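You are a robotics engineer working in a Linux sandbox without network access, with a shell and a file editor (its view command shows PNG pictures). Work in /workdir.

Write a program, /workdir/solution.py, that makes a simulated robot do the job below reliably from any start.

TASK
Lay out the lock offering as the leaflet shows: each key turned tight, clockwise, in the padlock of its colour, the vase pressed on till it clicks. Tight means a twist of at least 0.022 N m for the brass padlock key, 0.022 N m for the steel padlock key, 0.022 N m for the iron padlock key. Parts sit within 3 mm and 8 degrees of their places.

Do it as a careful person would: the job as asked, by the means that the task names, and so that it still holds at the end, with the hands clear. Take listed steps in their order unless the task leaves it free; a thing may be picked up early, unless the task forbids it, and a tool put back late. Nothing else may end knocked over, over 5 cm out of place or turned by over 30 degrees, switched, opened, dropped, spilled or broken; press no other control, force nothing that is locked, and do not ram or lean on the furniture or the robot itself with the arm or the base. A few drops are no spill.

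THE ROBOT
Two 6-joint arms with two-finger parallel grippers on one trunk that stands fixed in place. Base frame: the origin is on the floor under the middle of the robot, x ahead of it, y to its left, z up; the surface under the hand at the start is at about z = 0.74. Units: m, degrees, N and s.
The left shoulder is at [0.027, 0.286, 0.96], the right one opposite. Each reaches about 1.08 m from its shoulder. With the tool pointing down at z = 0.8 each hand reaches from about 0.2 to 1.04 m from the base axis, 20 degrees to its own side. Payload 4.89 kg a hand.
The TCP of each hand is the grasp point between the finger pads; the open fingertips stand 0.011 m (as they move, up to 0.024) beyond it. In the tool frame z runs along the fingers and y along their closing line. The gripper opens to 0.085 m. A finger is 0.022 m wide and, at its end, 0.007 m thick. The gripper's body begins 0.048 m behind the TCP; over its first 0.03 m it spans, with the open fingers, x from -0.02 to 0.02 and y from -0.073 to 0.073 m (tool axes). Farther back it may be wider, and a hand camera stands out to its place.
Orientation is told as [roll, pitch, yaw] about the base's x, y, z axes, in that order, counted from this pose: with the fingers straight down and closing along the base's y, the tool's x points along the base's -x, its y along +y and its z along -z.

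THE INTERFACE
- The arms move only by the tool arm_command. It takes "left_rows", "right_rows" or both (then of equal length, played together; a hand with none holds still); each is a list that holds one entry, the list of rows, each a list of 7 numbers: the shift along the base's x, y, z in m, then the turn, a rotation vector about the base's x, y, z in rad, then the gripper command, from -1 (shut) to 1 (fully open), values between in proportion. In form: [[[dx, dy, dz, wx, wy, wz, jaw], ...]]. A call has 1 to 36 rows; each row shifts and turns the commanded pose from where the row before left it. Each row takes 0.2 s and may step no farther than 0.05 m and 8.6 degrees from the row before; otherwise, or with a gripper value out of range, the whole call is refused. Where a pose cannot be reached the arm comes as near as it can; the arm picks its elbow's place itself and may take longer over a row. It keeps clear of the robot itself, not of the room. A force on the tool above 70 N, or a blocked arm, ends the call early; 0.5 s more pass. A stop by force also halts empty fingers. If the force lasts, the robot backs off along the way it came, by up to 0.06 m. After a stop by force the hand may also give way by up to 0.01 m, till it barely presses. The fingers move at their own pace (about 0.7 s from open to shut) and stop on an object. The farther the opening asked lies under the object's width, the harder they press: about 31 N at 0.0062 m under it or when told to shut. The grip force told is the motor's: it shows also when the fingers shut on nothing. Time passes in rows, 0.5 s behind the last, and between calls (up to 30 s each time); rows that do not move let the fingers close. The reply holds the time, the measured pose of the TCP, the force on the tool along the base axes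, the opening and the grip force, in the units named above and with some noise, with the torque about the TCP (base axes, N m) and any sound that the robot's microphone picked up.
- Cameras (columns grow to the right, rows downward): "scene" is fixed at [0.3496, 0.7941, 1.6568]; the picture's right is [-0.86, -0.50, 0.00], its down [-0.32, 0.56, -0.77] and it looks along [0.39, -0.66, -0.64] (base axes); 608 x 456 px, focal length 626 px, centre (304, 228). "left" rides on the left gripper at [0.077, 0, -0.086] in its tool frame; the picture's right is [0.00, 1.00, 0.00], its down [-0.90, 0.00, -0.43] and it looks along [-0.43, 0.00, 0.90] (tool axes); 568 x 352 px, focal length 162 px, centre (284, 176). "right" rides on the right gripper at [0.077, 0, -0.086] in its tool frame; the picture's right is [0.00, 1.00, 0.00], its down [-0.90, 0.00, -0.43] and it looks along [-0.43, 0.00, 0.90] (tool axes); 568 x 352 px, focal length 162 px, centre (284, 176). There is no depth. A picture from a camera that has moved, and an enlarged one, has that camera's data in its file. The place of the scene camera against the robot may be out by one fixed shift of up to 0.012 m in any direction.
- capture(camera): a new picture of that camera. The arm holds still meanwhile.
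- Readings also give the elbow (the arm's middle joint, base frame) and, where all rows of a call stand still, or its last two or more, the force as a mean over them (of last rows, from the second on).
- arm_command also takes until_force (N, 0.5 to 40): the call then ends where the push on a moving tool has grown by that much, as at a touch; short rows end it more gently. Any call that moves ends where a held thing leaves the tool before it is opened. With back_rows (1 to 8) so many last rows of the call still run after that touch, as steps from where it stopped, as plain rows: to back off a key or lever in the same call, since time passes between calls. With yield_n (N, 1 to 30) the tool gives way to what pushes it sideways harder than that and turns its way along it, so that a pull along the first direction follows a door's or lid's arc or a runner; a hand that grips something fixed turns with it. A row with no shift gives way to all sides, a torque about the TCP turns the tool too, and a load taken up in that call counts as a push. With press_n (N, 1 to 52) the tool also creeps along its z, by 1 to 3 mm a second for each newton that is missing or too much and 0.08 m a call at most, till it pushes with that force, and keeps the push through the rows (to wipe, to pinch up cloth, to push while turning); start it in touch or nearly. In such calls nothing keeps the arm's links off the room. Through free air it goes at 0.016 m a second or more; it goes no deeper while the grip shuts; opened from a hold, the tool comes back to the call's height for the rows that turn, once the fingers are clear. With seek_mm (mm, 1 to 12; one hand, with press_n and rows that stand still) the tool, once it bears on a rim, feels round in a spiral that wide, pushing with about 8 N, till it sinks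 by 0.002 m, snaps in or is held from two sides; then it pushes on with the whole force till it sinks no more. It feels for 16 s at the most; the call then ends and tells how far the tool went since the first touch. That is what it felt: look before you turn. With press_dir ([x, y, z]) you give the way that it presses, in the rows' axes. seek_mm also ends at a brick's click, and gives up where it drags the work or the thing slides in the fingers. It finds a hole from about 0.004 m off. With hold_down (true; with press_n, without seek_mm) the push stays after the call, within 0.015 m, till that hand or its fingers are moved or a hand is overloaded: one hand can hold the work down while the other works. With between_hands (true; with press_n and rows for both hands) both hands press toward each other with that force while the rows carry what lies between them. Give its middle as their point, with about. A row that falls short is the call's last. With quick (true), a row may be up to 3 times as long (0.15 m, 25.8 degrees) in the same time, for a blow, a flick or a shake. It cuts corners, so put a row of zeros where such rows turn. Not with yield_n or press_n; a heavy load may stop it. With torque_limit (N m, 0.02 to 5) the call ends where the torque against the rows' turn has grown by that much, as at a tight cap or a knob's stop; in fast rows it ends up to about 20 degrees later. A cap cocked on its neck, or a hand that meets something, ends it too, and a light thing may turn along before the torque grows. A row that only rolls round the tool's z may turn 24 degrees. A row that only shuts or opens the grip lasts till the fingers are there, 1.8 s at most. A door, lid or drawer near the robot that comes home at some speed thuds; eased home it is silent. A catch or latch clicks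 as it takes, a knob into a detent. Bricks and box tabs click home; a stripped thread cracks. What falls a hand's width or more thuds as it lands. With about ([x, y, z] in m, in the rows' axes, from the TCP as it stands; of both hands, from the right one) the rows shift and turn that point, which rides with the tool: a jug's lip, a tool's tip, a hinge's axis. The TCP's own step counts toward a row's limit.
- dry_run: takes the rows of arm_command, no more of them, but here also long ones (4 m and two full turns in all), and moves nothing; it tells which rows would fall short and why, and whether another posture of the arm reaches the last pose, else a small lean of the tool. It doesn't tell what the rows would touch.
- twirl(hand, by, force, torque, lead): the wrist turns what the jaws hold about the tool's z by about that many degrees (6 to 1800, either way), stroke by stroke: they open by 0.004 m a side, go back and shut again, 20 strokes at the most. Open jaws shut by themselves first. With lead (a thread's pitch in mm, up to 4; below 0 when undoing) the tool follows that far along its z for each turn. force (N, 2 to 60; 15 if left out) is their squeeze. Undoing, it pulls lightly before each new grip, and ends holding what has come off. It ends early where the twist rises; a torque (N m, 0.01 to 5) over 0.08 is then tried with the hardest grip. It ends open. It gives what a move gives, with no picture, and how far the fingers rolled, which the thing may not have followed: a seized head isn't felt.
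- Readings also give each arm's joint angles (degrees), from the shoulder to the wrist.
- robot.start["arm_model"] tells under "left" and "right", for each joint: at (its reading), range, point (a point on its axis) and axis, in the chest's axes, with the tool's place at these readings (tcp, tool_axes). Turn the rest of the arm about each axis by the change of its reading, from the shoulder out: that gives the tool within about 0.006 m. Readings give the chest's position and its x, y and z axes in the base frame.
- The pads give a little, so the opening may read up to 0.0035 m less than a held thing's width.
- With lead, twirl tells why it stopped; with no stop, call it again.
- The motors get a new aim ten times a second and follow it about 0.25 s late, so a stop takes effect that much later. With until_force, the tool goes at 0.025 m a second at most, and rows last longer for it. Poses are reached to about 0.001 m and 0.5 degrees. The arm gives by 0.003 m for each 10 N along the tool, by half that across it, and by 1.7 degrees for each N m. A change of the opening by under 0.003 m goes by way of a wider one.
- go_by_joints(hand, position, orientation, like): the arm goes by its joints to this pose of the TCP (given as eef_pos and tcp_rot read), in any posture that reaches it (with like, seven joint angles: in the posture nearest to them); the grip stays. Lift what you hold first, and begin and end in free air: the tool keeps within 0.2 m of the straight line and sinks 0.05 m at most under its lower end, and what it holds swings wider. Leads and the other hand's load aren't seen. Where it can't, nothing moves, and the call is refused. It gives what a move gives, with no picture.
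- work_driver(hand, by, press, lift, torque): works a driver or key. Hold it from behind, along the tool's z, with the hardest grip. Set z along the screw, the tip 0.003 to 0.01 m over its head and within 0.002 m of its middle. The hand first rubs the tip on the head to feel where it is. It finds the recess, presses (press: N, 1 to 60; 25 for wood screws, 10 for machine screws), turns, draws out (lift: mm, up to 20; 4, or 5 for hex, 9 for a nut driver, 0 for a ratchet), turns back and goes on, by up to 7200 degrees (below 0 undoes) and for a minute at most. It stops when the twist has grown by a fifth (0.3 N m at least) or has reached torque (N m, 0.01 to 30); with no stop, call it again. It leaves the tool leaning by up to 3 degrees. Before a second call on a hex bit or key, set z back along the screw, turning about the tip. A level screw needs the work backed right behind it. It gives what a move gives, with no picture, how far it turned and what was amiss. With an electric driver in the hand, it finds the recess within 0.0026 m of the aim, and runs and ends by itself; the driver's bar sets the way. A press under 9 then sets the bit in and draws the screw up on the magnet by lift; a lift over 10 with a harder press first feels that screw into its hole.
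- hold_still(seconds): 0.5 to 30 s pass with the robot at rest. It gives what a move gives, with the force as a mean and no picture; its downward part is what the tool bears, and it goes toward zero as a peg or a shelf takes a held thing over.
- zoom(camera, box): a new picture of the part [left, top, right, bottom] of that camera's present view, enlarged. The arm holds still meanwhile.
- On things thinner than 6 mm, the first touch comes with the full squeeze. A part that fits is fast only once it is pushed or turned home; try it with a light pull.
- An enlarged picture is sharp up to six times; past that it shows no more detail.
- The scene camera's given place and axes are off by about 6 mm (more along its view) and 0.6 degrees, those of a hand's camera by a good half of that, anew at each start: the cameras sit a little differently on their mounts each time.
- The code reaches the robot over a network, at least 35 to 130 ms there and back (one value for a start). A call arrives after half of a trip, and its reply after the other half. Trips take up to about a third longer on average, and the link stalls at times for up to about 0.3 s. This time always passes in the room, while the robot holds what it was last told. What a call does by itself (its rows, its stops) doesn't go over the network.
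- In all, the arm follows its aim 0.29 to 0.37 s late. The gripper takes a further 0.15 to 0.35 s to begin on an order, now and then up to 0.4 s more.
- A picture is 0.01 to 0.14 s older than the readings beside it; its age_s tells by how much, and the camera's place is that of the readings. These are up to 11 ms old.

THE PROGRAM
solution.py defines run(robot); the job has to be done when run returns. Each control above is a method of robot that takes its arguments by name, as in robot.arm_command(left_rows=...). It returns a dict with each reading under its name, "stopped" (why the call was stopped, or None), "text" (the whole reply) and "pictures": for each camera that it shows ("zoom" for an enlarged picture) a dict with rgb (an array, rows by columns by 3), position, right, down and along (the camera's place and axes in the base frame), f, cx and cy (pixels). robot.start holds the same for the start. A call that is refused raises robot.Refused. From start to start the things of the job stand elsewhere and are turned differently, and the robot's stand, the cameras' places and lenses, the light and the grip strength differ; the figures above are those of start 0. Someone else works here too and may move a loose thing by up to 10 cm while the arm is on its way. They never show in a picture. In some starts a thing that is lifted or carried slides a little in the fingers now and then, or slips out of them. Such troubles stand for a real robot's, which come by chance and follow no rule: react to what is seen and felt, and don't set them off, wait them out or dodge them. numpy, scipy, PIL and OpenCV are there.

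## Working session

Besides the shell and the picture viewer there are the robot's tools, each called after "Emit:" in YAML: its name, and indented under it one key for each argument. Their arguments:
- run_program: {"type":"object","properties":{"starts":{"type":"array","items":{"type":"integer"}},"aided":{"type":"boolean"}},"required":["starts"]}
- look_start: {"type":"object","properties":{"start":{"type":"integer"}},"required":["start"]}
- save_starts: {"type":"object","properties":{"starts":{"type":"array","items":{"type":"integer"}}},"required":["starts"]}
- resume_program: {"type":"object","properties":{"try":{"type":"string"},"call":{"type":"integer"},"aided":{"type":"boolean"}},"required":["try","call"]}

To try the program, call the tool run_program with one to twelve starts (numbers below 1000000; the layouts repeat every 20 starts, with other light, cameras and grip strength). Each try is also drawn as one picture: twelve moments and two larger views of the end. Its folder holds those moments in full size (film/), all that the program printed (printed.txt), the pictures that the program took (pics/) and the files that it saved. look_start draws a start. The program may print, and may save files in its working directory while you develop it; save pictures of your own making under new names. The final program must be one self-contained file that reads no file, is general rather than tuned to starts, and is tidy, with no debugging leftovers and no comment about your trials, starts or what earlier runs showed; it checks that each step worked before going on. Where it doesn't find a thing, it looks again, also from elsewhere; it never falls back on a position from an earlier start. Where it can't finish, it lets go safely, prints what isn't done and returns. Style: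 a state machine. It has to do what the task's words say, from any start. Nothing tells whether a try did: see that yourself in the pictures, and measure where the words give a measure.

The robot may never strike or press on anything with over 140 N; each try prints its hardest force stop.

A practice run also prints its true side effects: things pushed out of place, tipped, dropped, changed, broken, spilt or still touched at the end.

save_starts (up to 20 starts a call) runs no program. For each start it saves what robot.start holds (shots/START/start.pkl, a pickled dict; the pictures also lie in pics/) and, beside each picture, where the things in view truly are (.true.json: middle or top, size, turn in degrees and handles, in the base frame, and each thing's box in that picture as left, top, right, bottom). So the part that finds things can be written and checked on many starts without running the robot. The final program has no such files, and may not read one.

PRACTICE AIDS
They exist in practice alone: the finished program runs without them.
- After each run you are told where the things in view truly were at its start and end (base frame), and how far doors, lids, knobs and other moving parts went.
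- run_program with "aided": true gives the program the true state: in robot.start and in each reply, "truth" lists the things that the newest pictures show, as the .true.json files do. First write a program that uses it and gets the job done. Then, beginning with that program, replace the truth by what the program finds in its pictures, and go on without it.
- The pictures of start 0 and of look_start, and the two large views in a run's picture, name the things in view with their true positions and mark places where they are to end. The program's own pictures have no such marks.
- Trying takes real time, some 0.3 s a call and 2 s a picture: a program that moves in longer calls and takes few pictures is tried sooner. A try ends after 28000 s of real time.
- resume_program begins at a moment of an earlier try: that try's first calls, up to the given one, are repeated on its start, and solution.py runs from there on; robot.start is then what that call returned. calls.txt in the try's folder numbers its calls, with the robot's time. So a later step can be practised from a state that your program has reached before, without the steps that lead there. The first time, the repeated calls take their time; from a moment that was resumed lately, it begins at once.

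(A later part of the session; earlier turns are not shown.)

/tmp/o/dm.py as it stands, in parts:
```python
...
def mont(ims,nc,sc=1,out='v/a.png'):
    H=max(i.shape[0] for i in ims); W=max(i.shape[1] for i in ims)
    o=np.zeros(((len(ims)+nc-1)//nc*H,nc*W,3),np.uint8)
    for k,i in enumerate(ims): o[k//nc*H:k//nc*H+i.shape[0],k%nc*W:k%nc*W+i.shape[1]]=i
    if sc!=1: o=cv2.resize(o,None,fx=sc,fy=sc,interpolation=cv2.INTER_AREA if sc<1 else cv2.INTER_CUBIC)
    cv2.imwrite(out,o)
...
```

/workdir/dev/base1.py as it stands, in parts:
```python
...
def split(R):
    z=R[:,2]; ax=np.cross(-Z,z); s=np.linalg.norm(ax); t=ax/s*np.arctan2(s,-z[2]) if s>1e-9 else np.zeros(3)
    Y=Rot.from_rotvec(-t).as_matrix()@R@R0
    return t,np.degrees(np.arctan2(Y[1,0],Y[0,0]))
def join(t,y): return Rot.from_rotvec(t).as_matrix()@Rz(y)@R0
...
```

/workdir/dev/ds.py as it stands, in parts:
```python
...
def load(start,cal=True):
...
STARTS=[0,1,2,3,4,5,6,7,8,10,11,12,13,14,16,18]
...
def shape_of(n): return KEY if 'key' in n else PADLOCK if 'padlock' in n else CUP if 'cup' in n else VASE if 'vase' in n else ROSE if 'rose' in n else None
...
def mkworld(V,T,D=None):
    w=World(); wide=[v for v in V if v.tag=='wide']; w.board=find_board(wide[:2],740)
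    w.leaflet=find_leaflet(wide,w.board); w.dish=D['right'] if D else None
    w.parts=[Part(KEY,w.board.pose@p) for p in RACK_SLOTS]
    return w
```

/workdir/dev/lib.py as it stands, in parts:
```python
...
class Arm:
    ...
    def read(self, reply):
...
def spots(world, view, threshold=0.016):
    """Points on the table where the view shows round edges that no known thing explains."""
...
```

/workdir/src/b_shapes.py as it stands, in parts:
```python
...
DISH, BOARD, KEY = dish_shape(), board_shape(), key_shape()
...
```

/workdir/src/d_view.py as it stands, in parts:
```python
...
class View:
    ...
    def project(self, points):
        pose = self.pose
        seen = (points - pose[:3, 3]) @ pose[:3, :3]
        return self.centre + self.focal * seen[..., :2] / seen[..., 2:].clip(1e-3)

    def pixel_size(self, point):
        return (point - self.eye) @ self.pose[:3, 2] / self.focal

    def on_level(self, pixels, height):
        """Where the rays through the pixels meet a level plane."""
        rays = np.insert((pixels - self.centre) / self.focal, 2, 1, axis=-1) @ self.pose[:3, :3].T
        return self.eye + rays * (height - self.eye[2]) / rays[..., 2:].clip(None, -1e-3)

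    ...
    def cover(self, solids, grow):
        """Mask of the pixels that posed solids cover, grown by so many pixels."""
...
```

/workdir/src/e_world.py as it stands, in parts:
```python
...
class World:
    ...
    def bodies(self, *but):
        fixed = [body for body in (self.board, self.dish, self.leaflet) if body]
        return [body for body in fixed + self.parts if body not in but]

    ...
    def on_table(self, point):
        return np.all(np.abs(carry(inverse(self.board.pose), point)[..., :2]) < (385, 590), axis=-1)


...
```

```bash
cd /workdir; cat src/e_world.py; cat dev/ds.py dev/t2.py dev/t1.py
```

```text
# --------------------------------------------------------------------------- the scene

@dataclass(eq=False)
class Part(Body):
    """A loose part: the colours seen on it, the name they give it, and whether it is in place."""
    shades: list = field(default_factory=list)
    colour: str = ''
    placed: bool = False

    def note_colour(self, view, others=()):
        if self.shape.patch is not None:
            points = carry(self.pose, self.shape.patch)
            points = points[view.shows(points, [self, *others])]
            if len(points) >= 6:
                self.shades.append(np.median(view.colours(points), axis=0))


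class World:
    """What the robot knows of the table."""

    def __init__(self):
        self.table = TABLE_LEVEL
        self.board = self.dish = self.leaflet = None
        self.parts = []

    def bodies(self, *but):
        fixed = [body for body in (self.board, self.dish, self.leaflet) if body]
        return [body for body in fixed + self.parts if body not in but]

    def board_inset(self, point):
        """How far inside the board's edge a point lies."""
        return np.min(BOARD_HALF - np.abs(carry(inverse(self.board.pose), point)[..., :2]), axis=-1)

    def dish_distance(self, point):
        return np.linalg.norm((point - self.dish.pose[:3, 3])[..., :2], axis=-1)

    def ground(self, point):
        if self.dish_distance(point) < DISH_FLOOR_RADIUS + 10:
            return self.dish.pose[2, 3] + DISH_FLOOR
        return self.table + BOARD_HEIGHT * (self.board_inset(point) > 0)

    def on_table(self, point):
        return np.all(np.abs(carry(inverse(self.board.pose), point)[..., :2]) < (385, 590), axis=-1)


def blue_patch(view, level):
    """Points round the largest patch of blue felt in a view."""
    red, green, blue = np.moveaxis(cv2.GaussianBlur(view.rgb, (0, 0), 1.0), -1, 0)
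    mask = ((blue > 1.25 * red + 6) & (blue > 1.08 * green)).astype(np.uint8)
    outlines, _ = cv2.findContours(cv2.morphologyEx(mask, cv2.MORPH_OPEN, np.ones((3, 3))),
                                   cv2.RETR_EXTERNAL, cv2.CHAIN_APPROX_NONE)
    patches = [view.on_level(outline[:, 0], level)[:, :2].astype(np.float32) for outline in outlines]
    patches = [patch for patch in patches if np.ptp(patch, axis=0).max() < 700 and patch[:, 0].min() > 250]
    return max(patches, key=cv2.contourArea, default=np.zeros((0, 2), np.float32))


def find_board(views, table):
    points = np.vstack([blue_patch(view, table + BOARD_HEIGHT) for view in views])
    if len(points) < 50:
        return None
    middle, sides, angle = cv2.minAreaRect(points)
    angle += 90 * (sides[0] > sides[1])
    guesses = [Body(BOARD, shift(*middle, table) @ turn(Z, angle + flip)) for flip in (0, 180)]
    board, score = best_fit(guesses, views, LEVEL, tolerances=(10, 6, 3, 2, 1))
    return board if score > 0.33 else None


def find_leaflet(views, board):
    """The place where paper lies within the leaflet's lower edges and the table beyond them."""
    across, up = np.linspace(-195, 195, 9), np.linspace(10, 70, 3)
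    sheet = LEAFLET.solids[0].frame
    inner = carry(sheet, [(0, y, 7) for y in across] + [(0, s * 202, z) for s in (-1, 1) for z in up])
    outer = np.array([(-9, y, 0) for y in across] + [(0, s * 222, 0) for s in (-1, 1) for _ in up], float)
    poses = np.array([shift(x, y) @ board.pose @ turn(Z, angle - 180 * round(yaw_of(board.pose) / 180))
                      for x in range(100, 300, 7) for y in range(-200, 201, 10)
                      for angle in range(-9, 10, 3)])
    scores = np.zeros(len(poses))
    for view in views:
        paper = (view.rgb.min(axis=-1) / (view.rgb.max(axis=-1) + 15)).astype(np.float32)
        paper[view.cover([(view.tool, solid) for solid in view.screens[0].shape.solids], 2)] = np.nan
        paper[[0, -1]], paper[:, [0, -1]] = np.nan, np.nan
        a, b = (sample(paper, view.project(np.einsum('nij,mj->nmi', poses[:, :3, :3], points)
                                           + poses[:, None, :3, 3])) for points in (inner, outer))
        scores += np.nansum(a - b, axis=1)
    return fit(Body(LEAFLET, poses[np.argmax(scores)]), views, LEVEL, tolerances=(6, 3, 2))


def dish_turn(dish, view, others=()):
    """Of the dish's three like turns, the one in which its discs have their colours."""
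    def agreement(pose):
        points = np.array([(pose @ seat_frame(colour))[:3, 3] for colour in SEATS])
        shown = view.shows(points, others)
        return -sum(colour_cost(colour, shade)
                    for colour, shade, seen in zip(SEATS, view.colours(points), shown) if seen)
    return Body(DISH, max((dish.pose @ turn(Z, third) for third in (0, 120, 240)), key=agreement))


def find_dish(view, near, reach):
    rough = scan(view, [Body(DISH, shift(*near) @ turn(Z, angle)) for angle in range(0, 120, 15)],
                 reach, 3.0)[0]
    rough = scan(view, [Body(DISH, rough.pose @ turn(Z, angle)) for angle in range(0, 120, 4)], 15, 1.5)
    dish, score = best_fit(rough[:3], [view], (30, 30, 5, 0.1, 0.1, 30), tolerances=COARSE)
    return dish_turn(dish, view), score


def colour_cost(colour, shade):
    """How badly a seen colour goes with a name."""
    red, green, blue = np.asarray(shade, float) + 4
    if colour in FILLS:
        return abs(green / red - {'kumkum': 0.27, 'turmeric': 0.55, 'rice': 0.80}[colour]) / 0.14
    yellow = (green - blue) / (green + blue)
    if colour == 'brass':
        return max(0.0, 0.42 - yellow) / 0.12
    light = np.log(green / 100)
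    return max(0.0, yellow - 0.12) / 0.12 + max(0.0, 0.4 + (light if colour == 'iron' else -light)) / 0.3


@lru_cache(maxsize=None)
def resting_turns(shape):
    """The ways a shape may rest on a level, with its middle over the origin."""
    poses = []
    for tilt in shape.rests:
        count = 1 if tilt % 180 == 0 else 8 if tilt < 30 else 24
        for heading in np.arange(count) * 360 / count:
            pose = turn(Z, heading) @ turn(X, tilt)
            poses.append(shift(*-carry(pose, shape.middle)[:2], -carry(pose, shape.skin)[:, 2].min()) @ pose)
    return poses


def grounded(world, body, view):
    """The body slid along its line of sight till it rests on what is under it."""
    sight = body.middle - view.eye
    for _ in range(2):
        drop = world.ground(body.middle) - body.skin[:, 2].min()
        if body.shape.name == 'padlock' and tilt_of(body.pose) > 8:
            drop = world.table - body.skin[:, 2].min() if abs(world.board_inset(body.middle)) < 45 else drop
        body = Body(body.shape, shift(*sight * drop / sight[2]) @ body.pose)
    return body


def with_shackle(body, views, others):
    """The whole padlock, from the place of its round body."""
    guesses = [Body(PADLOCK, body.pose @ turn(Z, angle)) for angle in range(0, 360, 8)]
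    guesses.sort(key=lambda guess: -support(guess, views[-1:], others, 0.8))
    return guesses[:2]


def recognise(world, view, point, shapes, reach=22, but=()):
    """The part among the shapes that best explains the view near a point, and its support."""
    others = [body for body in world.bodies(*but) if body.shape is not LEAFLET]
    cell = max(0.8, view.pixel_size(point))
    best, best_score = None, 0.0
    for shape in shapes:
        shape = PADLOCK_BODY if shape is PADLOCK else shape
        place = shift(*point[:2], world.ground(point))
        guesses = [Body(shape, place @ pose) for pose in resting_turns(shape)]
        upright = [guess for guess in guesses if tilt_of(guess.pose) < 1]
        tipped = [guess for guess in guesses if guess not in upright]
        for group, count in ((upright, 1), (tipped, 3)):
            found = [grounded(world, body, view) for body in (scan(view, group, reach, cell) if group else [])[:count]]
            if not found:
                continue
            spread = (10, 10, 2, 1, 1, 20) if group is upright else (10, 10, 2, 10, 10, 20)
            body, score = best_fit(found, [view], spread, others, tolerances=(1.5, 0.8, 0.4))
            if shape is PADLOCK_BODY and score > 0.3:
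                body, score = best_fit(with_shackle(body, [view], others), [view], spread, others)
            score *= plausibility(body, view, others)
            if score > best_score:
                best, best_score = body, score
    return best, best_score


def plausibility(body, view, others):
    return 1.0 if body.shape is not PADLOCK_BODY else 0.0


def spots(world, view, threshold=0.016):
    """Points on the table where the view shows round edges that no known thing explains."""
    known = [(body.pose, solid) for body in [*view.screens, *world.bodies()] for solid in body.shape.solids
             if solid is not BOARD.solids[0]]
    centre = view.on_level(view.centre, world.table)
    size = view.pixel_size(view.on_level(view.size / 2, world.table))
    hidden = view.cover(known, int(3 / size) + 2)
    field = view.field()
    tensor = field[..., :3] / field[..., 3:] ** 2
    energy = tensor[..., :1] + tensor[..., 2:]
    tensor = tensor / (energy + (0.03 * np.sqrt(size)) ** 2) * ~hidden[..., None]
    uu, uv, vv = np.moveaxis(cv2.GaussianBlur(tensor, (0, 0), 9 / size), -1, 0)
    roundness = (uu + vv) / 2 - np.hypot((uu - vv) / 2, uv)
    window = np.ones((2 * int(12 / size) + 1,) * 2)
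    rows, columns = np.nonzero((roundness >= cv2.dilate(roundness, window)) & (roundness > threshold))
    order = np.argsort(-roundness[rows, columns])
    points = view.on_level(np.c_[columns, rows][order], world.table + 20)
    return [(point, r) for point, r in zip(points, roundness[rows, columns][order]) if world.on_table(point)]


import sys,glob,pickle,json; sys.path.insert(0,'/workdir/dev')
from lib import *
from dm import mont
class FA:
    def __init__(s,side): s.side=side; s.mount_error=np.eye(4); s.width=85
def load(start,cal=True):
    f=glob.glob(f'/workdir/runs/01[56]_start{start}/data.pkl')[0]; d=pickle.load(open(f,'rb')); arms={s:FA(s) for s in SIDES}; V=[]
    for v in d['views']:
        w=View(dict(rgb=cv2.imdecode(v['jpg'],1)[...,::-1],f=v['f'],cx=v['cx'],cy=v['cy']),v['nominal'],arms[v['side']]); w.tag=v['tag']; V.append(w)
    T=d['truth']; t=T['copper lock dish']; dish=Body(DISH,shift(t['centre'][0]*1e3,t['centre'][1]*1e3,749)@turn(Z,t['yaw']+90)); dishes={}
    if cal:
        for s,a in arms.items():
            vs=[v for v in V if v.tag=='dish' and v.arm is a]
            dishes[s]=fit(dish,vs,(30,30,3,.2,.2,30),tolerances=(2.5,1.6,1,.5,.3,.2),calibrate=True)
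            vs+=[v for v in V if v.tag=='tile' and v.arm is a and v.shows(carry(dish.pose,ring(60,18))).mean()>.5]
            dishes[s]=fit(dishes[s],vs,(30,30,1,.05,.05,30),tolerances=(2.5,1.6,1,.5,.3,.2),calibrate=True)
    return V,T,arms,dishes
STARTS=[0,1,2,3,4,5,6,7,8,10,11,12,13,14,16,18]
def draw(v,bodies,sc=1,others=(),crop=None,txt=''):
    im=v.rgb[...,::-1].clip(0,255).astype(np.uint8); o=np.zeros(2)
    if crop is not None:
        c=v.project(bodies[0].middle); o=np.clip(c-crop/2,0,v.size-crop).astype(int); im=im[o[1]:o[1]+crop,o[0]:o[0]+crop]
    im=cv2.resize(im,None,fx=sc,fy=sc,interpolation=cv2.INTER_CUBIC)
    for b in bodies:
        for p in v.outline(b,others)[2]: cv2.circle(im,tuple(np.rint(((p-o+.5)*sc-.5)*16).astype(int)),12,(0,255,0),-1,cv2.LINE_AA,4)
    cv2.putText(im,txt,(3,16),0,.55,(0,255,255),2)
    return im
def show(p): return f"({p[0,3]:.1f},{p[1,3]:.1f},{p[2,3]:.1f}) yaw {yaw_of(p):.1f} tilt {tilt_of(p):.1f}"

def shape_of(n): return KEY if 'key' in n else PADLOCK if 'padlock' in n else CUP if 'cup' in n else VASE if 'vase' in n else ROSE if 'rose' in n else None
def true_body(t):
    sh=shape_of(t['name']); c=1e3*np.array(t['centre']); z=1e3*t['foot_top_z'][0]
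    return Body(sh,shift(c[0],c[1],z)@turn(Z,t['yaw'])@shift(-10*(sh is PADLOCK)))
def rect(v,pose,xr,zr,k=12,normal=None):
    """picture on the plane through pose's z axis facing the eye"""
    z=pose[:3,2]; n=v.eye-pose[:3,3] if normal is None else normal; x=unit(np.cross(z,n))
    a=np.arange(xr[0],xr[1],1/k); b=np.arange(zr[1],zr[0],-1/k)
    P=pose[:3,3]+a[None,:,None]*x+b[:,None,None]*z
    im=sample(v.rgb,v.project(P))[...,::-1]; im=(255*(im/255)**.7).astype(np.uint8).copy(); g=im.copy()
    for t in range(int(xr[0]),int(xr[1])):
        if t%5==0: cv2.line(g,(int((t-xr[0])*k),0),(int((t-xr[0])*k),9999),(0,255,0) if t else (0,0,255),1); cv2.putText(im,str(t),(int((t-xr[0])*k),12),0,.4,(255,255,255))
    for t in range(int(zr[0]),int(zr[1])):
        if t%5==0: cv2.line(g,(0,int((zr[1]-t)*k)),(9999,int((zr[1]-t)*k)),(0,255,0),1); cv2.putText(im,str(t),(0,int((zr[1]-t)*k)),0,.4,(255,255,255))
    return cv2.addWeighted(im,.7,g,.3,0)
def old_views(f):
    V=[]; arms={s:FA(s) for s in SIDES}
    for p in pickle.load(open(f,'rb')):
        a=arms[p['hand']]; a.width=1e3*p.get('w',.085); n=camera_pose(p); T=shift(*1e3*p['pose'][0]); T[:3,:3]=p['pose'][1]; n[:3,3]=(T@CAMERA_MOUNT)[:3,3]
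        v=View(p,n,a); v.tag=p['tag']; V.append(v)
    return V,arms
def mkworld(V,T,D=None):
    w=World(); wide=[v for v in V if v.tag=='wide']; w.board=find_board(wide[:2],740)
    w.leaflet=find_leaflet(wide,w.board); w.dish=D['right'] if D else None
    w.parts=[Part(KEY,w.board.pose@p) for p in RACK_SLOTS]
    return w
from ds import *
for s in STARTS:
    V,T,arms,D=load(s); w=mkworld(V,T,D); wide=[v for v in V if v.tag=='wide']
    if s==4: T['pink rose']['centre']=[.672,-.117,.775]
    things={n:1e3*np.array(t['centre']) for n,t in T.items() if shape_of(n) not in (None,KEY)}; best={n:[] for n in things}; false=[]
    for v in wide:
        for p,r in spots(w,v,.01):
            d={n:np.linalg.norm((v.on_level(v.project(c),760)-p)[:2]) for n,c in things.items()}; n=min(d,key=d.get)
            if d[n]<30: best[n].append((r,d[n]))
            else: false.append(r)
    print(s,' '.join(f"{n.split()[0][:2]+n.split()[-1][:2]}:{max(b)[0]:.2f}/{max(b)[1]:.0f}" if b else n+' MISSED' for n,b in best.items()),'| false',len(false),np.round(sorted(false)[::-1][:12:2],2))
from ds import *
import time
for s in STARTS:
    V,T,arms,D=load(s,False); t0=time.time()
    w=mkworld(V,T); wide=[v for v in V if v.tag=='wide']; t1=time.time()
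    o=f"{s} board {show(w.board.pose)[:-9]} {support(w.board,wide[:2]):.2f} leaf {show(inverse(w.board.pose)@w.leaflet.pose)[:-9]} {support(w.leaflet,wide):.2f} dish {T['copper lock dish']['centre'][:2]}"
    for v in (V[0],V[2],V[5],V[9]):
        d,sc=find_dish(v,w.board.pose[:3,3]+[20,-30,9],130); o+=f' | {d.pose[0,3]:.0f},{d.pose[1,3]:.0f} {yaw_of(d.pose):.0f} {sc:.2f}'
    print(o,f'{t1-t0:.1f} {time.time()-t1:.1f}')
```

```bash
cd /workdir; cat dev/collect.py dev/build.sh dev/dm.py; cat dev/t3.py dev/t4.py; ls runs | head -50; ls shots | head -30
```

```text
import pickle,cv2
LOG=[]
def run(robot):
    arms={s:Arm(robot,s) for s in SIDES}; truth={}; views=[]
    def note(r):
        for t in r.get('truth') or []: truth[t['name']]=t
    note(robot.start)
    def rec(a,v,tag):
        p=v.picture; views.append(dict(tag=tag,side=a.side,jpg=cv2.imencode('.png',p['rgb'][...,::-1])[1],f=p['f'],cx=p['cx'],cy=p['cy'],nominal=v.nominal,width=a.width,pose=a.pose))
    oz=robot.zoom; 
    def zoom(a,box,tag):
        r=robot.zoom(camera=a.side,box=[int(round(e)) for e in box]); note(r); v=a.view_of(r['pictures']['zoom']); v.picture=r['pictures']['zoom']; rec(a,v,tag)
    def cap(a,tag):
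        r=robot.capture(camera=a.side); note(r); v=a.view_of(r['pictures'][a.side]); v.picture=r['pictures'][a.side]; rec(a,v,tag)
    def look(a,P,span,tag):
        a.zoom=lambda box: zoom(a,box,tag); a.look(P,span)
    def go(a,T,**k):
        s=a.move(T,**k); LOG.append((a.side,np.round((a.pose-T)[:3,3],1).tolist(),np.round(rotation_between(T,a.pose),1).tolist(),s))
    D=1000*np.array(truth['copper lock dish']['centre']); D[2]=767
    for a in arms.values():
        s=SIDES[a.side]; go(a,shift(D[0]-125,D[1]+s*230,1050)@DOWN)
    for x in (-125,140):
        for a in arms.values():
            s=SIDES[a.side]; T=shift(D[0]+x,D[1]+s*230,1050)@DOWN
            while not reaches(a.side,T): T=shift(-10)@T
            go(a,T); cap(a,'wide')
            for u in (104,275):
                for v in (20,115): zoom(a,(u,v,u+189,v+117),'tile')
    for a in arms.values(): go(a,shift(450,SIDES[a.side]*520,1030)@DOWN)
    leaf=[Body(LEAFLET,shift(D[0]+140,D[1]+y,740)) for y in (0,100)]
    def safe(a,T):
        b=hand_balls(85.); P=np.vstack([carry(T,b[:,:3]),posture(a.side,T)[3]]); r=np.r_[b[:,3],60,60,60]
        return reaches(a.side,T) and min((l.distance(P)-r).min() for l in leaf)>5 and (P[:,2]-r).min()>815
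    def travel(a,T):
        for h in (0,920,980,1050):
          for back in (0,100):
            A=shift(z=max(0,h-a.pose[2,3]))@a.pose; B=shift(z=max(0,h-T[2,3]))@T
            if back: A=shift(-back)@A; B=shift(-back)@B
            pts=[a.pose,A,B,T]; way=[p for u,v in zip(pts,pts[1:]) if gap_between(u,v)>0 for p in straight_way(a.side,u,v,45)]
            if all(safe(a,p) for p in way):
                s=a.follow(way,rest=3); LOG.append((a.side,np.round((a.pose-T)[:3,3],1).tolist(),np.round(rotation_between(T,a.pose),1).tolist(),s)); return True
        return False
    def viewpoint(a,P,dist,yaw,lean):
        best=sorted(itertools.product(range(-180,180,15),(-20,-10,0,10,20,30)),key=lambda c:abs(wrap(c[0]-yaw))+2*abs(c[1]-lean))
        for y,l in best:
            T=shift(*P)@tool_turn(y,l)@shift(*-(np.array([77,0,-86])+dist*np.array([-.342,0,.94])))
            if safe(a,T) and travel(a,T): return y
    rng=np.random.default_rng(int(D[0]+D[1]))
    for side,a in arms.items():
        for yaw,lean in ((-100,0),(0,15),(100,0),(0,-20)):
            if viewpoint(a,D,230,yaw,lean) is not None: look(a,D,190,'dish')
        items=[(n,1000*np.array(t['centre'])) for n,t in truth.items() if not any(w in n for w in('dish','board','leaflet'))]
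        items.append(('stand',np.array([D[0]-85,D[1]-230,760])))
        for n,P in sorted(items,key=lambda i:i[1][1]*-SIDES[side]):
            if (P[1]>D[1])!=(side=='left') or n in('steel padlock key','iron padlock key'): continue
            y0=rng.uniform(-100,10)
            for k,(yaw,lean) in enumerate(((y0,rng.choice([-10,0])),(y0+90,rng.choice([0,15])))):
                if viewpoint(a,P,185,yaw,lean) is None: print('no view',n); continue
                if 'key' in n:
                    look(a,P,150,'rack')
                    for m in METALS: look(a,1000*np.array(truth[m+' padlock key']['centre']),60,m+' padlock key')
                else: look(a,P,85,n)
                views[-1]['truth']=truth.get(n)
        travel(a,shift(450,SIDES[a.side]*520,1030)@DOWN)
    pickle.dump(dict(views=views,truth=truth,log=LOG),open('data.pkl','wb'))
    print(len(views),[l for l in LOG if l[3]])
cd /workdir; cat src/[a-z]_*.py > dev/lib.py; cp dev/lib.py solution.py; [ -n "$1" ] && cat $1 >> solution.py; true
import pickle,cv2,numpy as np,sys,glob
def mont(ims,nc,sc=1,out='v/a.png'):
    H=max(i.shape[0] for i in ims); W=max(i.shape[1] for i in ims)
    o=np.zeros(((len(ims)+nc-1)//nc*H,nc*W,3),np.uint8)
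    for k,i in enumerate(ims): o[k//nc*H:k//nc*H+i.shape[0],k%nc*W:k%nc*W+i.shape[1]]=i
    if sc!=1: o=cv2.resize(o,None,fx=sc,fy=sc,interpolation=cv2.INTER_AREA if sc<1 else cv2.INTER_CUBIC)
    cv2.imwrite(out,o)
if __name__=='__main__':
    d=pickle.load(open(sys.argv[1],'rb')); a,b=int(sys.argv[2]),int(sys.argv[3])
    ims=[]
    for k,v in list(enumerate(d['views']))[a:b]:
        i=cv2.imdecode(v['jpg'],1); cv2.putText(i,f"{k} {v['tag']}",(3,18),0,.7,(0,255,0),2); ims.append(i)
    mont(ims,int(sys.argv[4]),float(sys.argv[5]))
from ds import *
ims=[]
V,T,arms,D=load(1)
for k in D: print(k,show(D[k].pose),[round(support(D[k],[v]),2) for v in V if v.tag=='dish' and v.arm.side==k])
for n in ('brass padlock','kumkum cup','brass bud vase','brass padlock key'):
    vs=[v for v in V if v.tag==n]; b=fit(true_body(T[n]),vs,LEVEL); print(n,show(b.pose),[round(support(b,vs,tolerance=t),2) for t in (.35,.2)],[round(support(b,[v]),2) for v in vs])
    ims+=[draw(v,[b],2)[70:634,286:850] for v in vs]
mont(ims,4,.7)
from ds import *
ims=[]
for s in (0,2,5,7,10,13):
    V,T,arms,D=load(s,False)
    for k in (5,15):
        v=V[k]; L=np.log(cv2.GaussianBlur(v.rgb,(0,0),.7)+20)
        med=cv2.medianBlur(v.rgb.astype(np.uint8),41).astype('f4'); d=L-np.log(med+20)
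        m=d.mean(-1,keepdims=True); sal=np.sqrt(((d-m)**2).sum(-1)*9+m[...,0]**2)
        f=v.field; e=np.sqrt(f[...,0]+f[...,2])/f[...,3]
        ims+=[v.rgb[:230,:,::-1].astype(np.uint8),cv2.cvtColor((e*1500).clip(0,255).astype(np.uint8),8)[:230]] if k==5 or s in (0,13) else []
mont(ims,4,.85)
002_start0
003_start0
004_start0
005_start0
006_start9
007_start9
008_start9
009_start9
010_start9
011_start9
012_start9
013_start9
014_start9
015_start0
015_start13
015_start18
015_start4
016_start1
016_start10
016_start11
016_start12
016_start14
016_start16
016_start2
016_start3
016_start5
016_start6
016_start7
016_start8
0
1
10
11
12
13
14
15
16
17
18
19
2
3
4
5
6
7
8
9
```

View /workdir/start0/pics/000_scene.png

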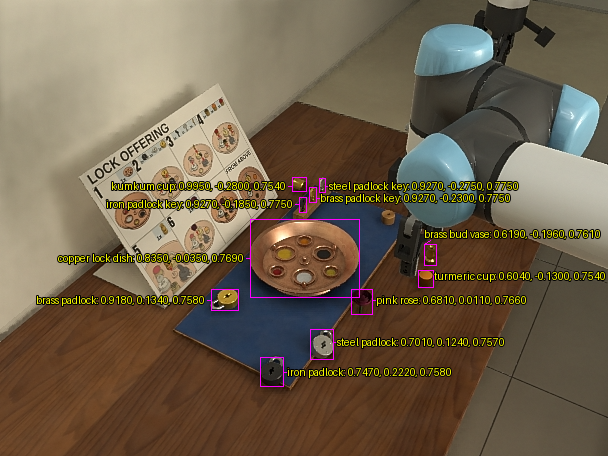

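```bash
cd /workdir; cat > dev/t5.py <<'E'
from ds import *
ims=[]
for s in map(int,sys.argv[1:]):
    V,T,arms,D=load(s,False)
    ims+=[V[k].rgb[...,::-1].astype(np.uint8) for k in (0,5,10,15,6,7,8,9)]
mont(ims,4,.85)
E
sh dev/build.sh; cd dev; cd ..; python dev/t5.py 0 13
```

```text
(no output)
```

View /workdir/v/a.png

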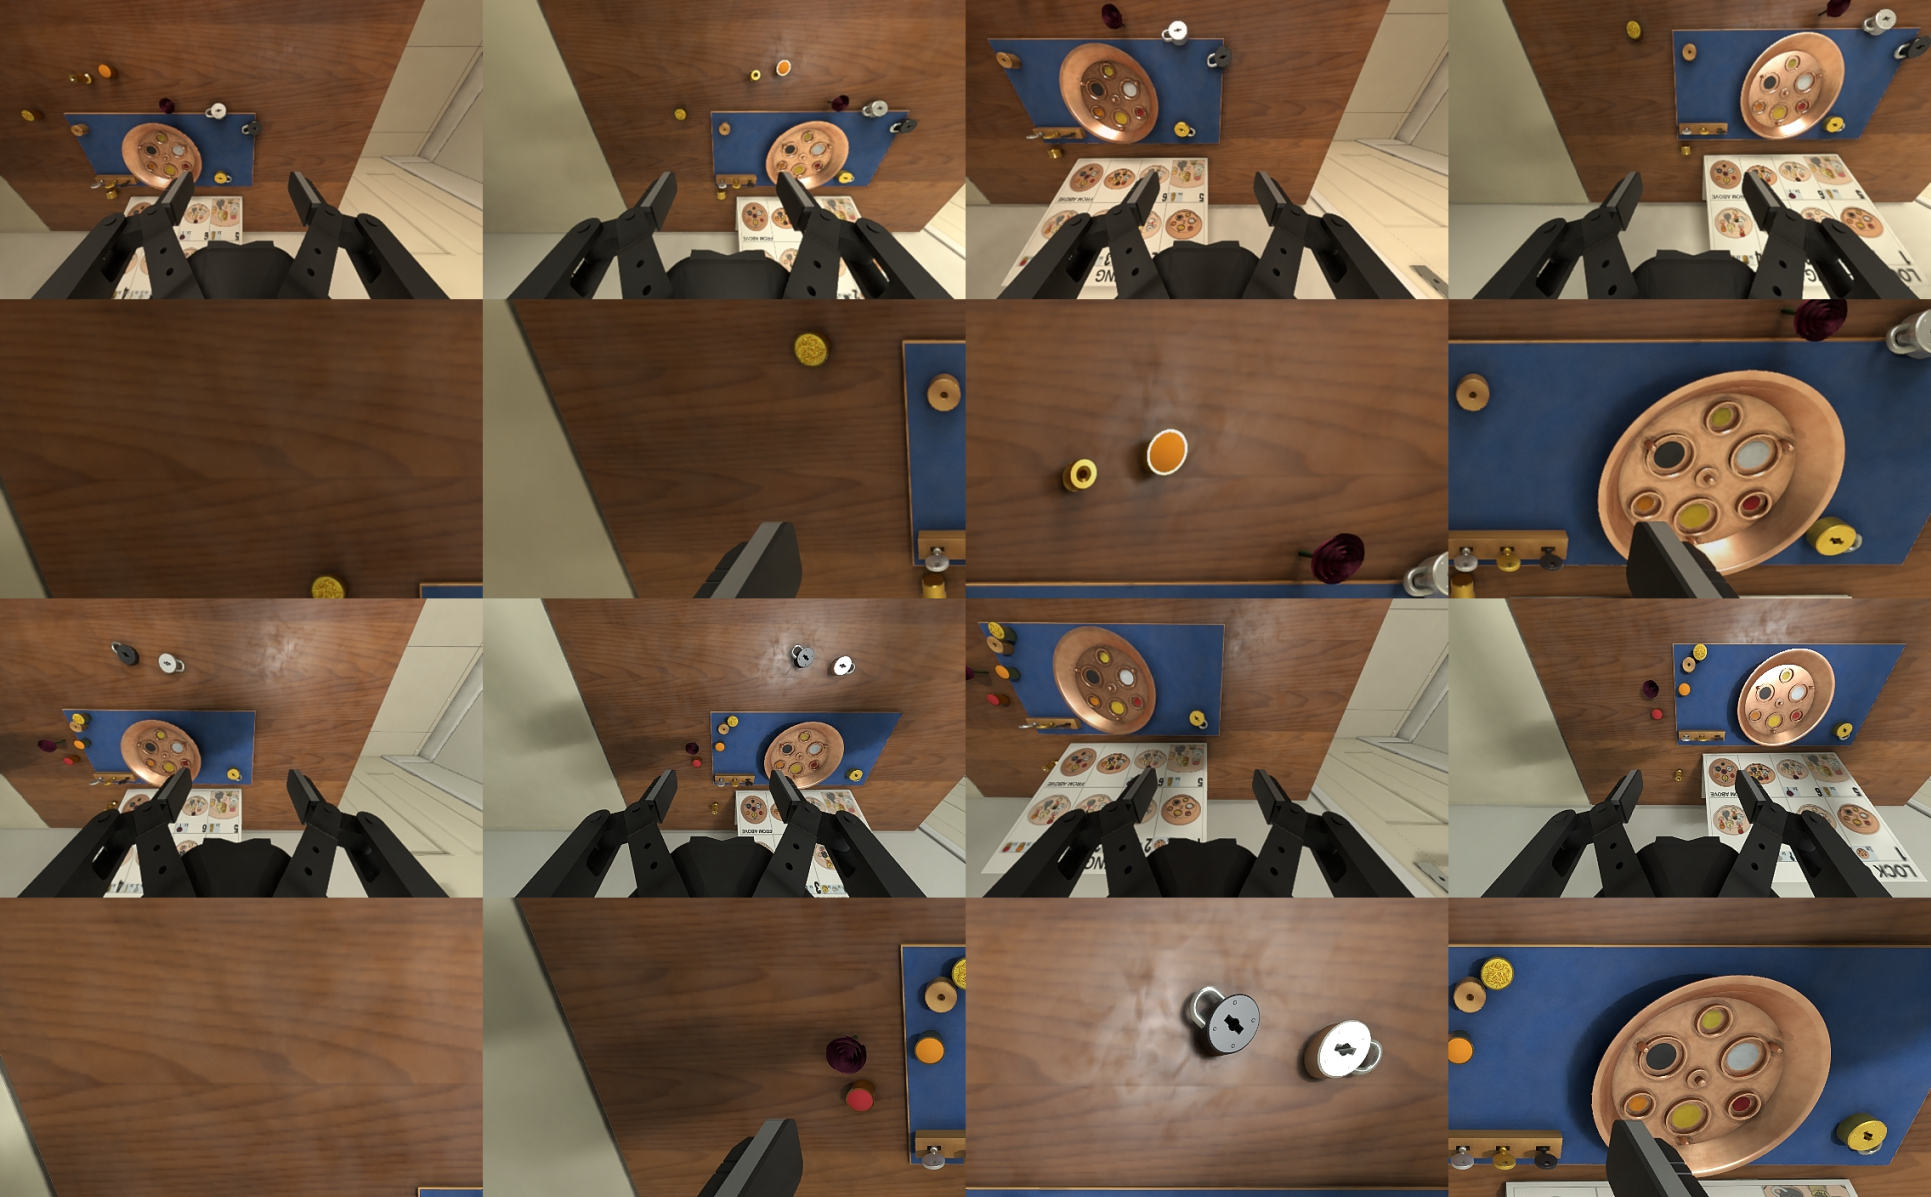

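```bash
cd /workdir; cat > dev/t2.py <<'E'
from ds import *
ims=[]
for s in STARTS:
    V,T,arms,D=load(s); w=mkworld(V,T,D); wide=[v for v in V if v.tag=='wide']
    if s==4: T['pink rose']['centre']=[.672,-.117,.775]
    things={n:1e3*np.array(t['centre']) for n,t in T.items() if shape_of(n) not in (None,KEY)}; best={n:[] for n in things}; false=[]
    for v in wide:
        im=v.rgb[...,::-1].astype(np.uint8).copy()
        for p,r in spots(w,v,.1):
            d={n:np.linalg.norm((v.on_level(v.project(c),760)-p)[:2]) for n,c in things.items()}; n=min(d,key=d.get)
            if d[n]<30: best[n].append((r,d[n]))
            else: false.append(r)
            cv2.circle(im,tuple(v.project(p).astype(int)),int(r*30),(0,255,0) if d[n]<30 else (0,0,255))
        if s in (0,5,13): ims.append(im)
    print(s,' '.join(f"{n.split()[0][:2]+n.split()[-1][:2]}:{max(b)[0]:.2f}/{max(b)[1]:.0f}" if b else n+' MISSED' for n,b in best.items()),'| false',len(false),np.round(sorted(false)[::-1][:12:2],2))
mont(ims,4,.85)
E
python dev/t2.py
```

```text
0 brpa:0.43/19 stpa:0.41/18 irpa:0.40/18 kucu:0.36/6 tucu:0.29/6 ricu:0.30/10 piro:0.39/24 brva:0.40/3 | false 29 [0.35 0.33 0.28 0.27 0.23 0.23]
1 brpa:0.42/18 stpa:0.38/15 irpa:0.37/22 kucu:0.36/8 tucu:0.34/20 ricu:0.31/5 piro:0.30/3 brva:0.41/7 | false 34 [0.32 0.29 0.27 0.23 0.21 0.18]
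2 brpa:0.43/17 stpa:0.38/17 irpa:0.38/25 kucu:0.36/8 tucu:0.28/10 ricu:0.30/6 piro:0.36/6 brva:0.34/9 | false 37 [0.34 0.29 0.27 0.27 0.24 0.19]
3 brpa:0.37/23 stpa:0.36/30 irpa:0.39/16 kucu:0.32/7 tucu:0.32/11 ricu:0.28/8 piro:0.32/12 brva:0.37/20 | false 28 [0.33 0.32 0.31 0.28 0.28 0.22]
4 brpa:0.42/20 stpa:0.39/12 irpa:0.35/21 kucu:0.35/7 tucu:0.35/13 ricu:0.30/22 piro:0.37/3 brva:0.37/22 | false 43 [0.32 0.28 0.26 0.26 0.26 0.25]
5 brpa:0.37/18 stpa:0.36/19 irpa:0.39/19 kucu:0.31/9 tucu:0.31/7 ricu:0.32/11 piro:0.37/7 brva:0.36/2 | false 19 [0.29 0.26 0.25 0.24 0.21 0.19]
6 brpa:0.40/15 stpa:0.40/18 irpa:0.39/21 kucu:0.37/20 tucu:0.34/20 ricu:0.31/13 piro:0.35/18 brva:0.35/3 | false 31 [0.36 0.3  0.3  0.26 0.24 0.22]
7 brpa:0.42/19 stpa:0.35/20 irpa:0.41/19 kucu:0.28/10 tucu:0.33/5 ricu:0.28/5 piro:0.36/22 brva:0.38/22 | false 25 [0.39 0.29 0.26 0.25 0.24 0.23]
8 brpa:0.39/14 stpa:0.41/16 irpa:0.33/23 kucu:0.36/9 tucu:0.29/11 ricu:0.29/15 piro:0.35/5 brva:0.38/22 | false 36 [0.32 0.3  0.27 0.26 0.26 0.23]
10 brpa:0.34/29 stpa:0.39/16 irpa:0.37/12 kucu:0.30/11 tucu:0.38/12 ricu:0.30/11 piro:0.36/10 brva:0.35/8 | false 34 [0.37 0.3  0.29 0.27 0.24 0.18]
11 brpa:0.40/13 stpa:0.40/13 irpa:0.36/21 kucu:0.28/9 tucu:0.30/8 ricu:0.33/12 piro:0.35/3 brva:0.40/7 | false 27 [0.36 0.29 0.27 0.25 0.24 0.22]
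12 brpa:0.40/16 stpa:0.37/17 irpa:0.41/18 kucu:0.37/10 tucu:0.33/7 ricu:0.31/12 piro:0.34/10 brva:0.37/6 | false 30 [0.31 0.29 0.25 0.23 0.19 0.15]
13 brpa:0.39/13 stpa:0.34/13 irpa:0.34/25 kucu:0.33/11 tucu:0.35/15 ricu:0.31/28 piro:0.38/11 brva:0.34/11 | false 62 [0.31 0.27 0.26 0.25 0.24 0.22]
14 brpa:0.39/13 stpa:0.37/15 irpa:0.39/21 kucu:0.32/8 tucu:0.29/14 ricu:0.29/13 piro:0.35/10 brva:0.37/24 | false 52 [0.27 0.26 0.24 0.23 0.21 0.17]
16 brpa:0.43/16 stpa:0.37/15 irpa:0.41/18 kucu:0.29/17 tucu:0.30/17 ricu:0.33/11 piro:0.33/22 brva:0.36/7 | false 30 [0.32 0.28 0.27 0.26 0.21 0.2 ]
18 brpa:0.41/24 stpa:0.39/18 irpa:0.39/21 kucu:0.32/17 tucu:0.37/17 ricu:0.38/7 piro:0.34/14 brva:0.32/10 | false 45 [0.27 0.26 0.22 0.21 0.2  0.19]
```

View /workdir/v/a.png

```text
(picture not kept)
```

```bash
cd /workdir; python - <<'E'
import re
s=open('src/e_world.py').read()
i=s.index('def spots(')
s=s[:i]+'''def spots(world, view, threshold=0.1):
    """Points on the table where the view shows round edges that no known thing explains."""
    felt = BOARD.solids[0]
    size = view.pixel_size(view.on_level(view.size / 2, world.table))
    known = [(body.pose, solid) for body in [*view.screens, *world.bodies()]
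             for solid in body.shape.solids if solid is not felt]
    board = [(world.board.pose, felt)]
    hidden = view.cover(known, int(3 / size) + 2)
    hidden |= view.cover(board, 3) & cv2.dilate(1 - view.cover(board, 0).astype(np.uint8),
                                                np.ones((3, 3)), iterations=int(6 / size) + 2).astype(bool)
    field = view.field()
    tensor = field[..., :3] / field[..., 3:] ** 2
    energy = tensor[..., :1] + tensor[..., 2:]
    tensor = tensor / (energy + 0.035 ** 2 * size) * ~hidden[..., None]
    uu, uv, vv = np.moveaxis(cv2.GaussianBlur(tensor, (0, 0), 13 / size), -1, 0)
    roundness = (uu + vv) / 2 - np.hypot((uu - vv) / 2, uv)
    window = np.ones((2 * int(18 / size) + 1,) * 2)
    rows, columns = np.nonzero((roundness >= cv2.dilate(roundness, window)) & (roundness > threshold))
    points = view.on_level(np.c_[columns, rows], world.table + 20)
    return [(score, point) for score, point in zip(roundness[rows, columns], points) if world.on_table(point)]


'''
s=s.replace("< (385, 590), axis=-1)","< (365, 560), axis=-1)")
open('src/e_world.py','w').write(s)
E
sed -i 's/for p,r in spots(w,v,.1)/for r,p in spots(w,v,.05)/' dev/t2.py; sh dev/build.sh; python dev/t2.py
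```

```text
0 brpa:0.34/19 stpa:0.23/13 irpa:0.34/17 kucu:0.25/6 tucu:0.28/7 ricu:0.26/8 piro:0.32/26 brva:0.33/3 | false 17 [0.17 0.11 0.07 0.06 0.06 0.06]
1 brpa:0.35/18 stpa:0.29/19 irpa:0.27/22 kucu:0.30/3 tucu:0.28/18 ricu:0.26/5 piro:0.26/3 brva:0.29/8 | false 23 [0.19 0.09 0.09 0.08 0.07 0.07]
2 brpa:0.37/18 stpa:0.21/23 irpa:0.26/7 kucu:0.30/7 tucu:0.23/8 ricu:0.26/7 piro:0.32/29 brva:0.26/3 | false 20 [0.14 0.09 0.08 0.07 0.07 0.06]
3 brpa:0.27/23 stpa:0.32/8 irpa:0.31/18 kucu:0.31/10 tucu:0.27/6 ricu:0.27/7 piro:0.29/9 brva:0.26/22 | false 18 [0.23 0.18 0.1  0.08 0.07 0.06]
4 brpa:0.25/21 stpa:0.36/15 irpa:0.25/19 kucu:0.23/8 tucu:0.27/10 ricu:0.26/25 piro:0.27/22 brva:0.28/24 | false 28 [0.17 0.1  0.08 0.07 0.07 0.07]
5 brpa:0.28/13 stpa:0.33/7 irpa:0.33/18 kucu:0.26/11 tucu:0.26/10 ricu:0.24/2 piro:0.34/19 brva:0.28/2 | false 7 [0.07 0.06 0.05 0.05]
6 brpa:0.34/15 stpa:0.33/12 irpa:0.24/17 kucu:0.20/26 tucu:0.30/18 ricu:0.26/17 piro:0.29/12 brva:0.27/5 | false 23 [0.21 0.09 0.07 0.07 0.07 0.07]
7 brpa:0.30/5 stpa:0.31/12 irpa:0.21/8 kucu:0.25/5 tucu:0.30/8 ricu:0.26/9 piro:0.15/20 brva:0.30/26 | false 17 [0.24 0.08 0.07 0.06 0.06 0.06]
8 brpa:0.31/13 stpa:0.33/13 irpa:0.24/24 kucu:0.30/11 tucu:0.24/5 ricu:0.23/12 piro:0.30/23 brva:0.29/3 | false 23 [0.12 0.09 0.09 0.08 0.08 0.07]
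10 brpa:0.33/11 stpa:0.27/21 irpa:0.29/15 kucu:0.25/4 tucu:0.31/9 ricu:0.25/12 piro:0.30/10 brva:0.16/3 | false 22 [0.26 0.16 0.1  0.09 0.07 0.07]
11 brpa:0.32/12 stpa:0.23/23 irpa:0.28/12 kucu:0.25/5 tucu:0.25/10 ricu:0.26/7 piro:0.29/3 brva:0.20/2 | false 17 [0.29 0.16 0.1  0.09 0.06 0.06]
12 brpa:0.35/12 stpa:0.35/14 irpa:0.35/20 kucu:0.24/12 tucu:0.25/9 ricu:0.25/6 piro:0.28/9 brva:0.30/3 | false 25 [0.24 0.12 0.09 0.08 0.08 0.07]
13 brpa:0.34/16 stpa:0.30/13 irpa:0.27/8 kucu:0.26/11 tucu:0.26/7 ricu:0.23/5 piro:0.32/10 brva:0.25/8 | false 31 [0.22 0.14 0.11 0.1  0.09 0.09]
14 brpa:0.35/13 stpa:0.34/13 irpa:0.37/17 kucu:0.25/11 tucu:0.23/8 ricu:0.22/15 piro:0.29/11 brva:0.29/7 | false 26 [0.18 0.11 0.1  0.1  0.09 0.09]
16 brpa:0.36/17 stpa:0.24/22 irpa:0.21/19 kucu:0.28/7 tucu:0.26/7 ricu:0.26/7 piro:0.29/22 brva:0.25/3 | false 23 [0.22 0.11 0.08 0.08 0.07 0.06]
18 brpa:0.30/14 stpa:0.31/20 irpa:0.32/19 kucu:0.27/9 tucu:0.30/17 ricu:0.32/7 piro:0.28/10 brva:0.24/10 | false 21 [0.17 0.13 0.09 0.09 0.09 0.08]
```

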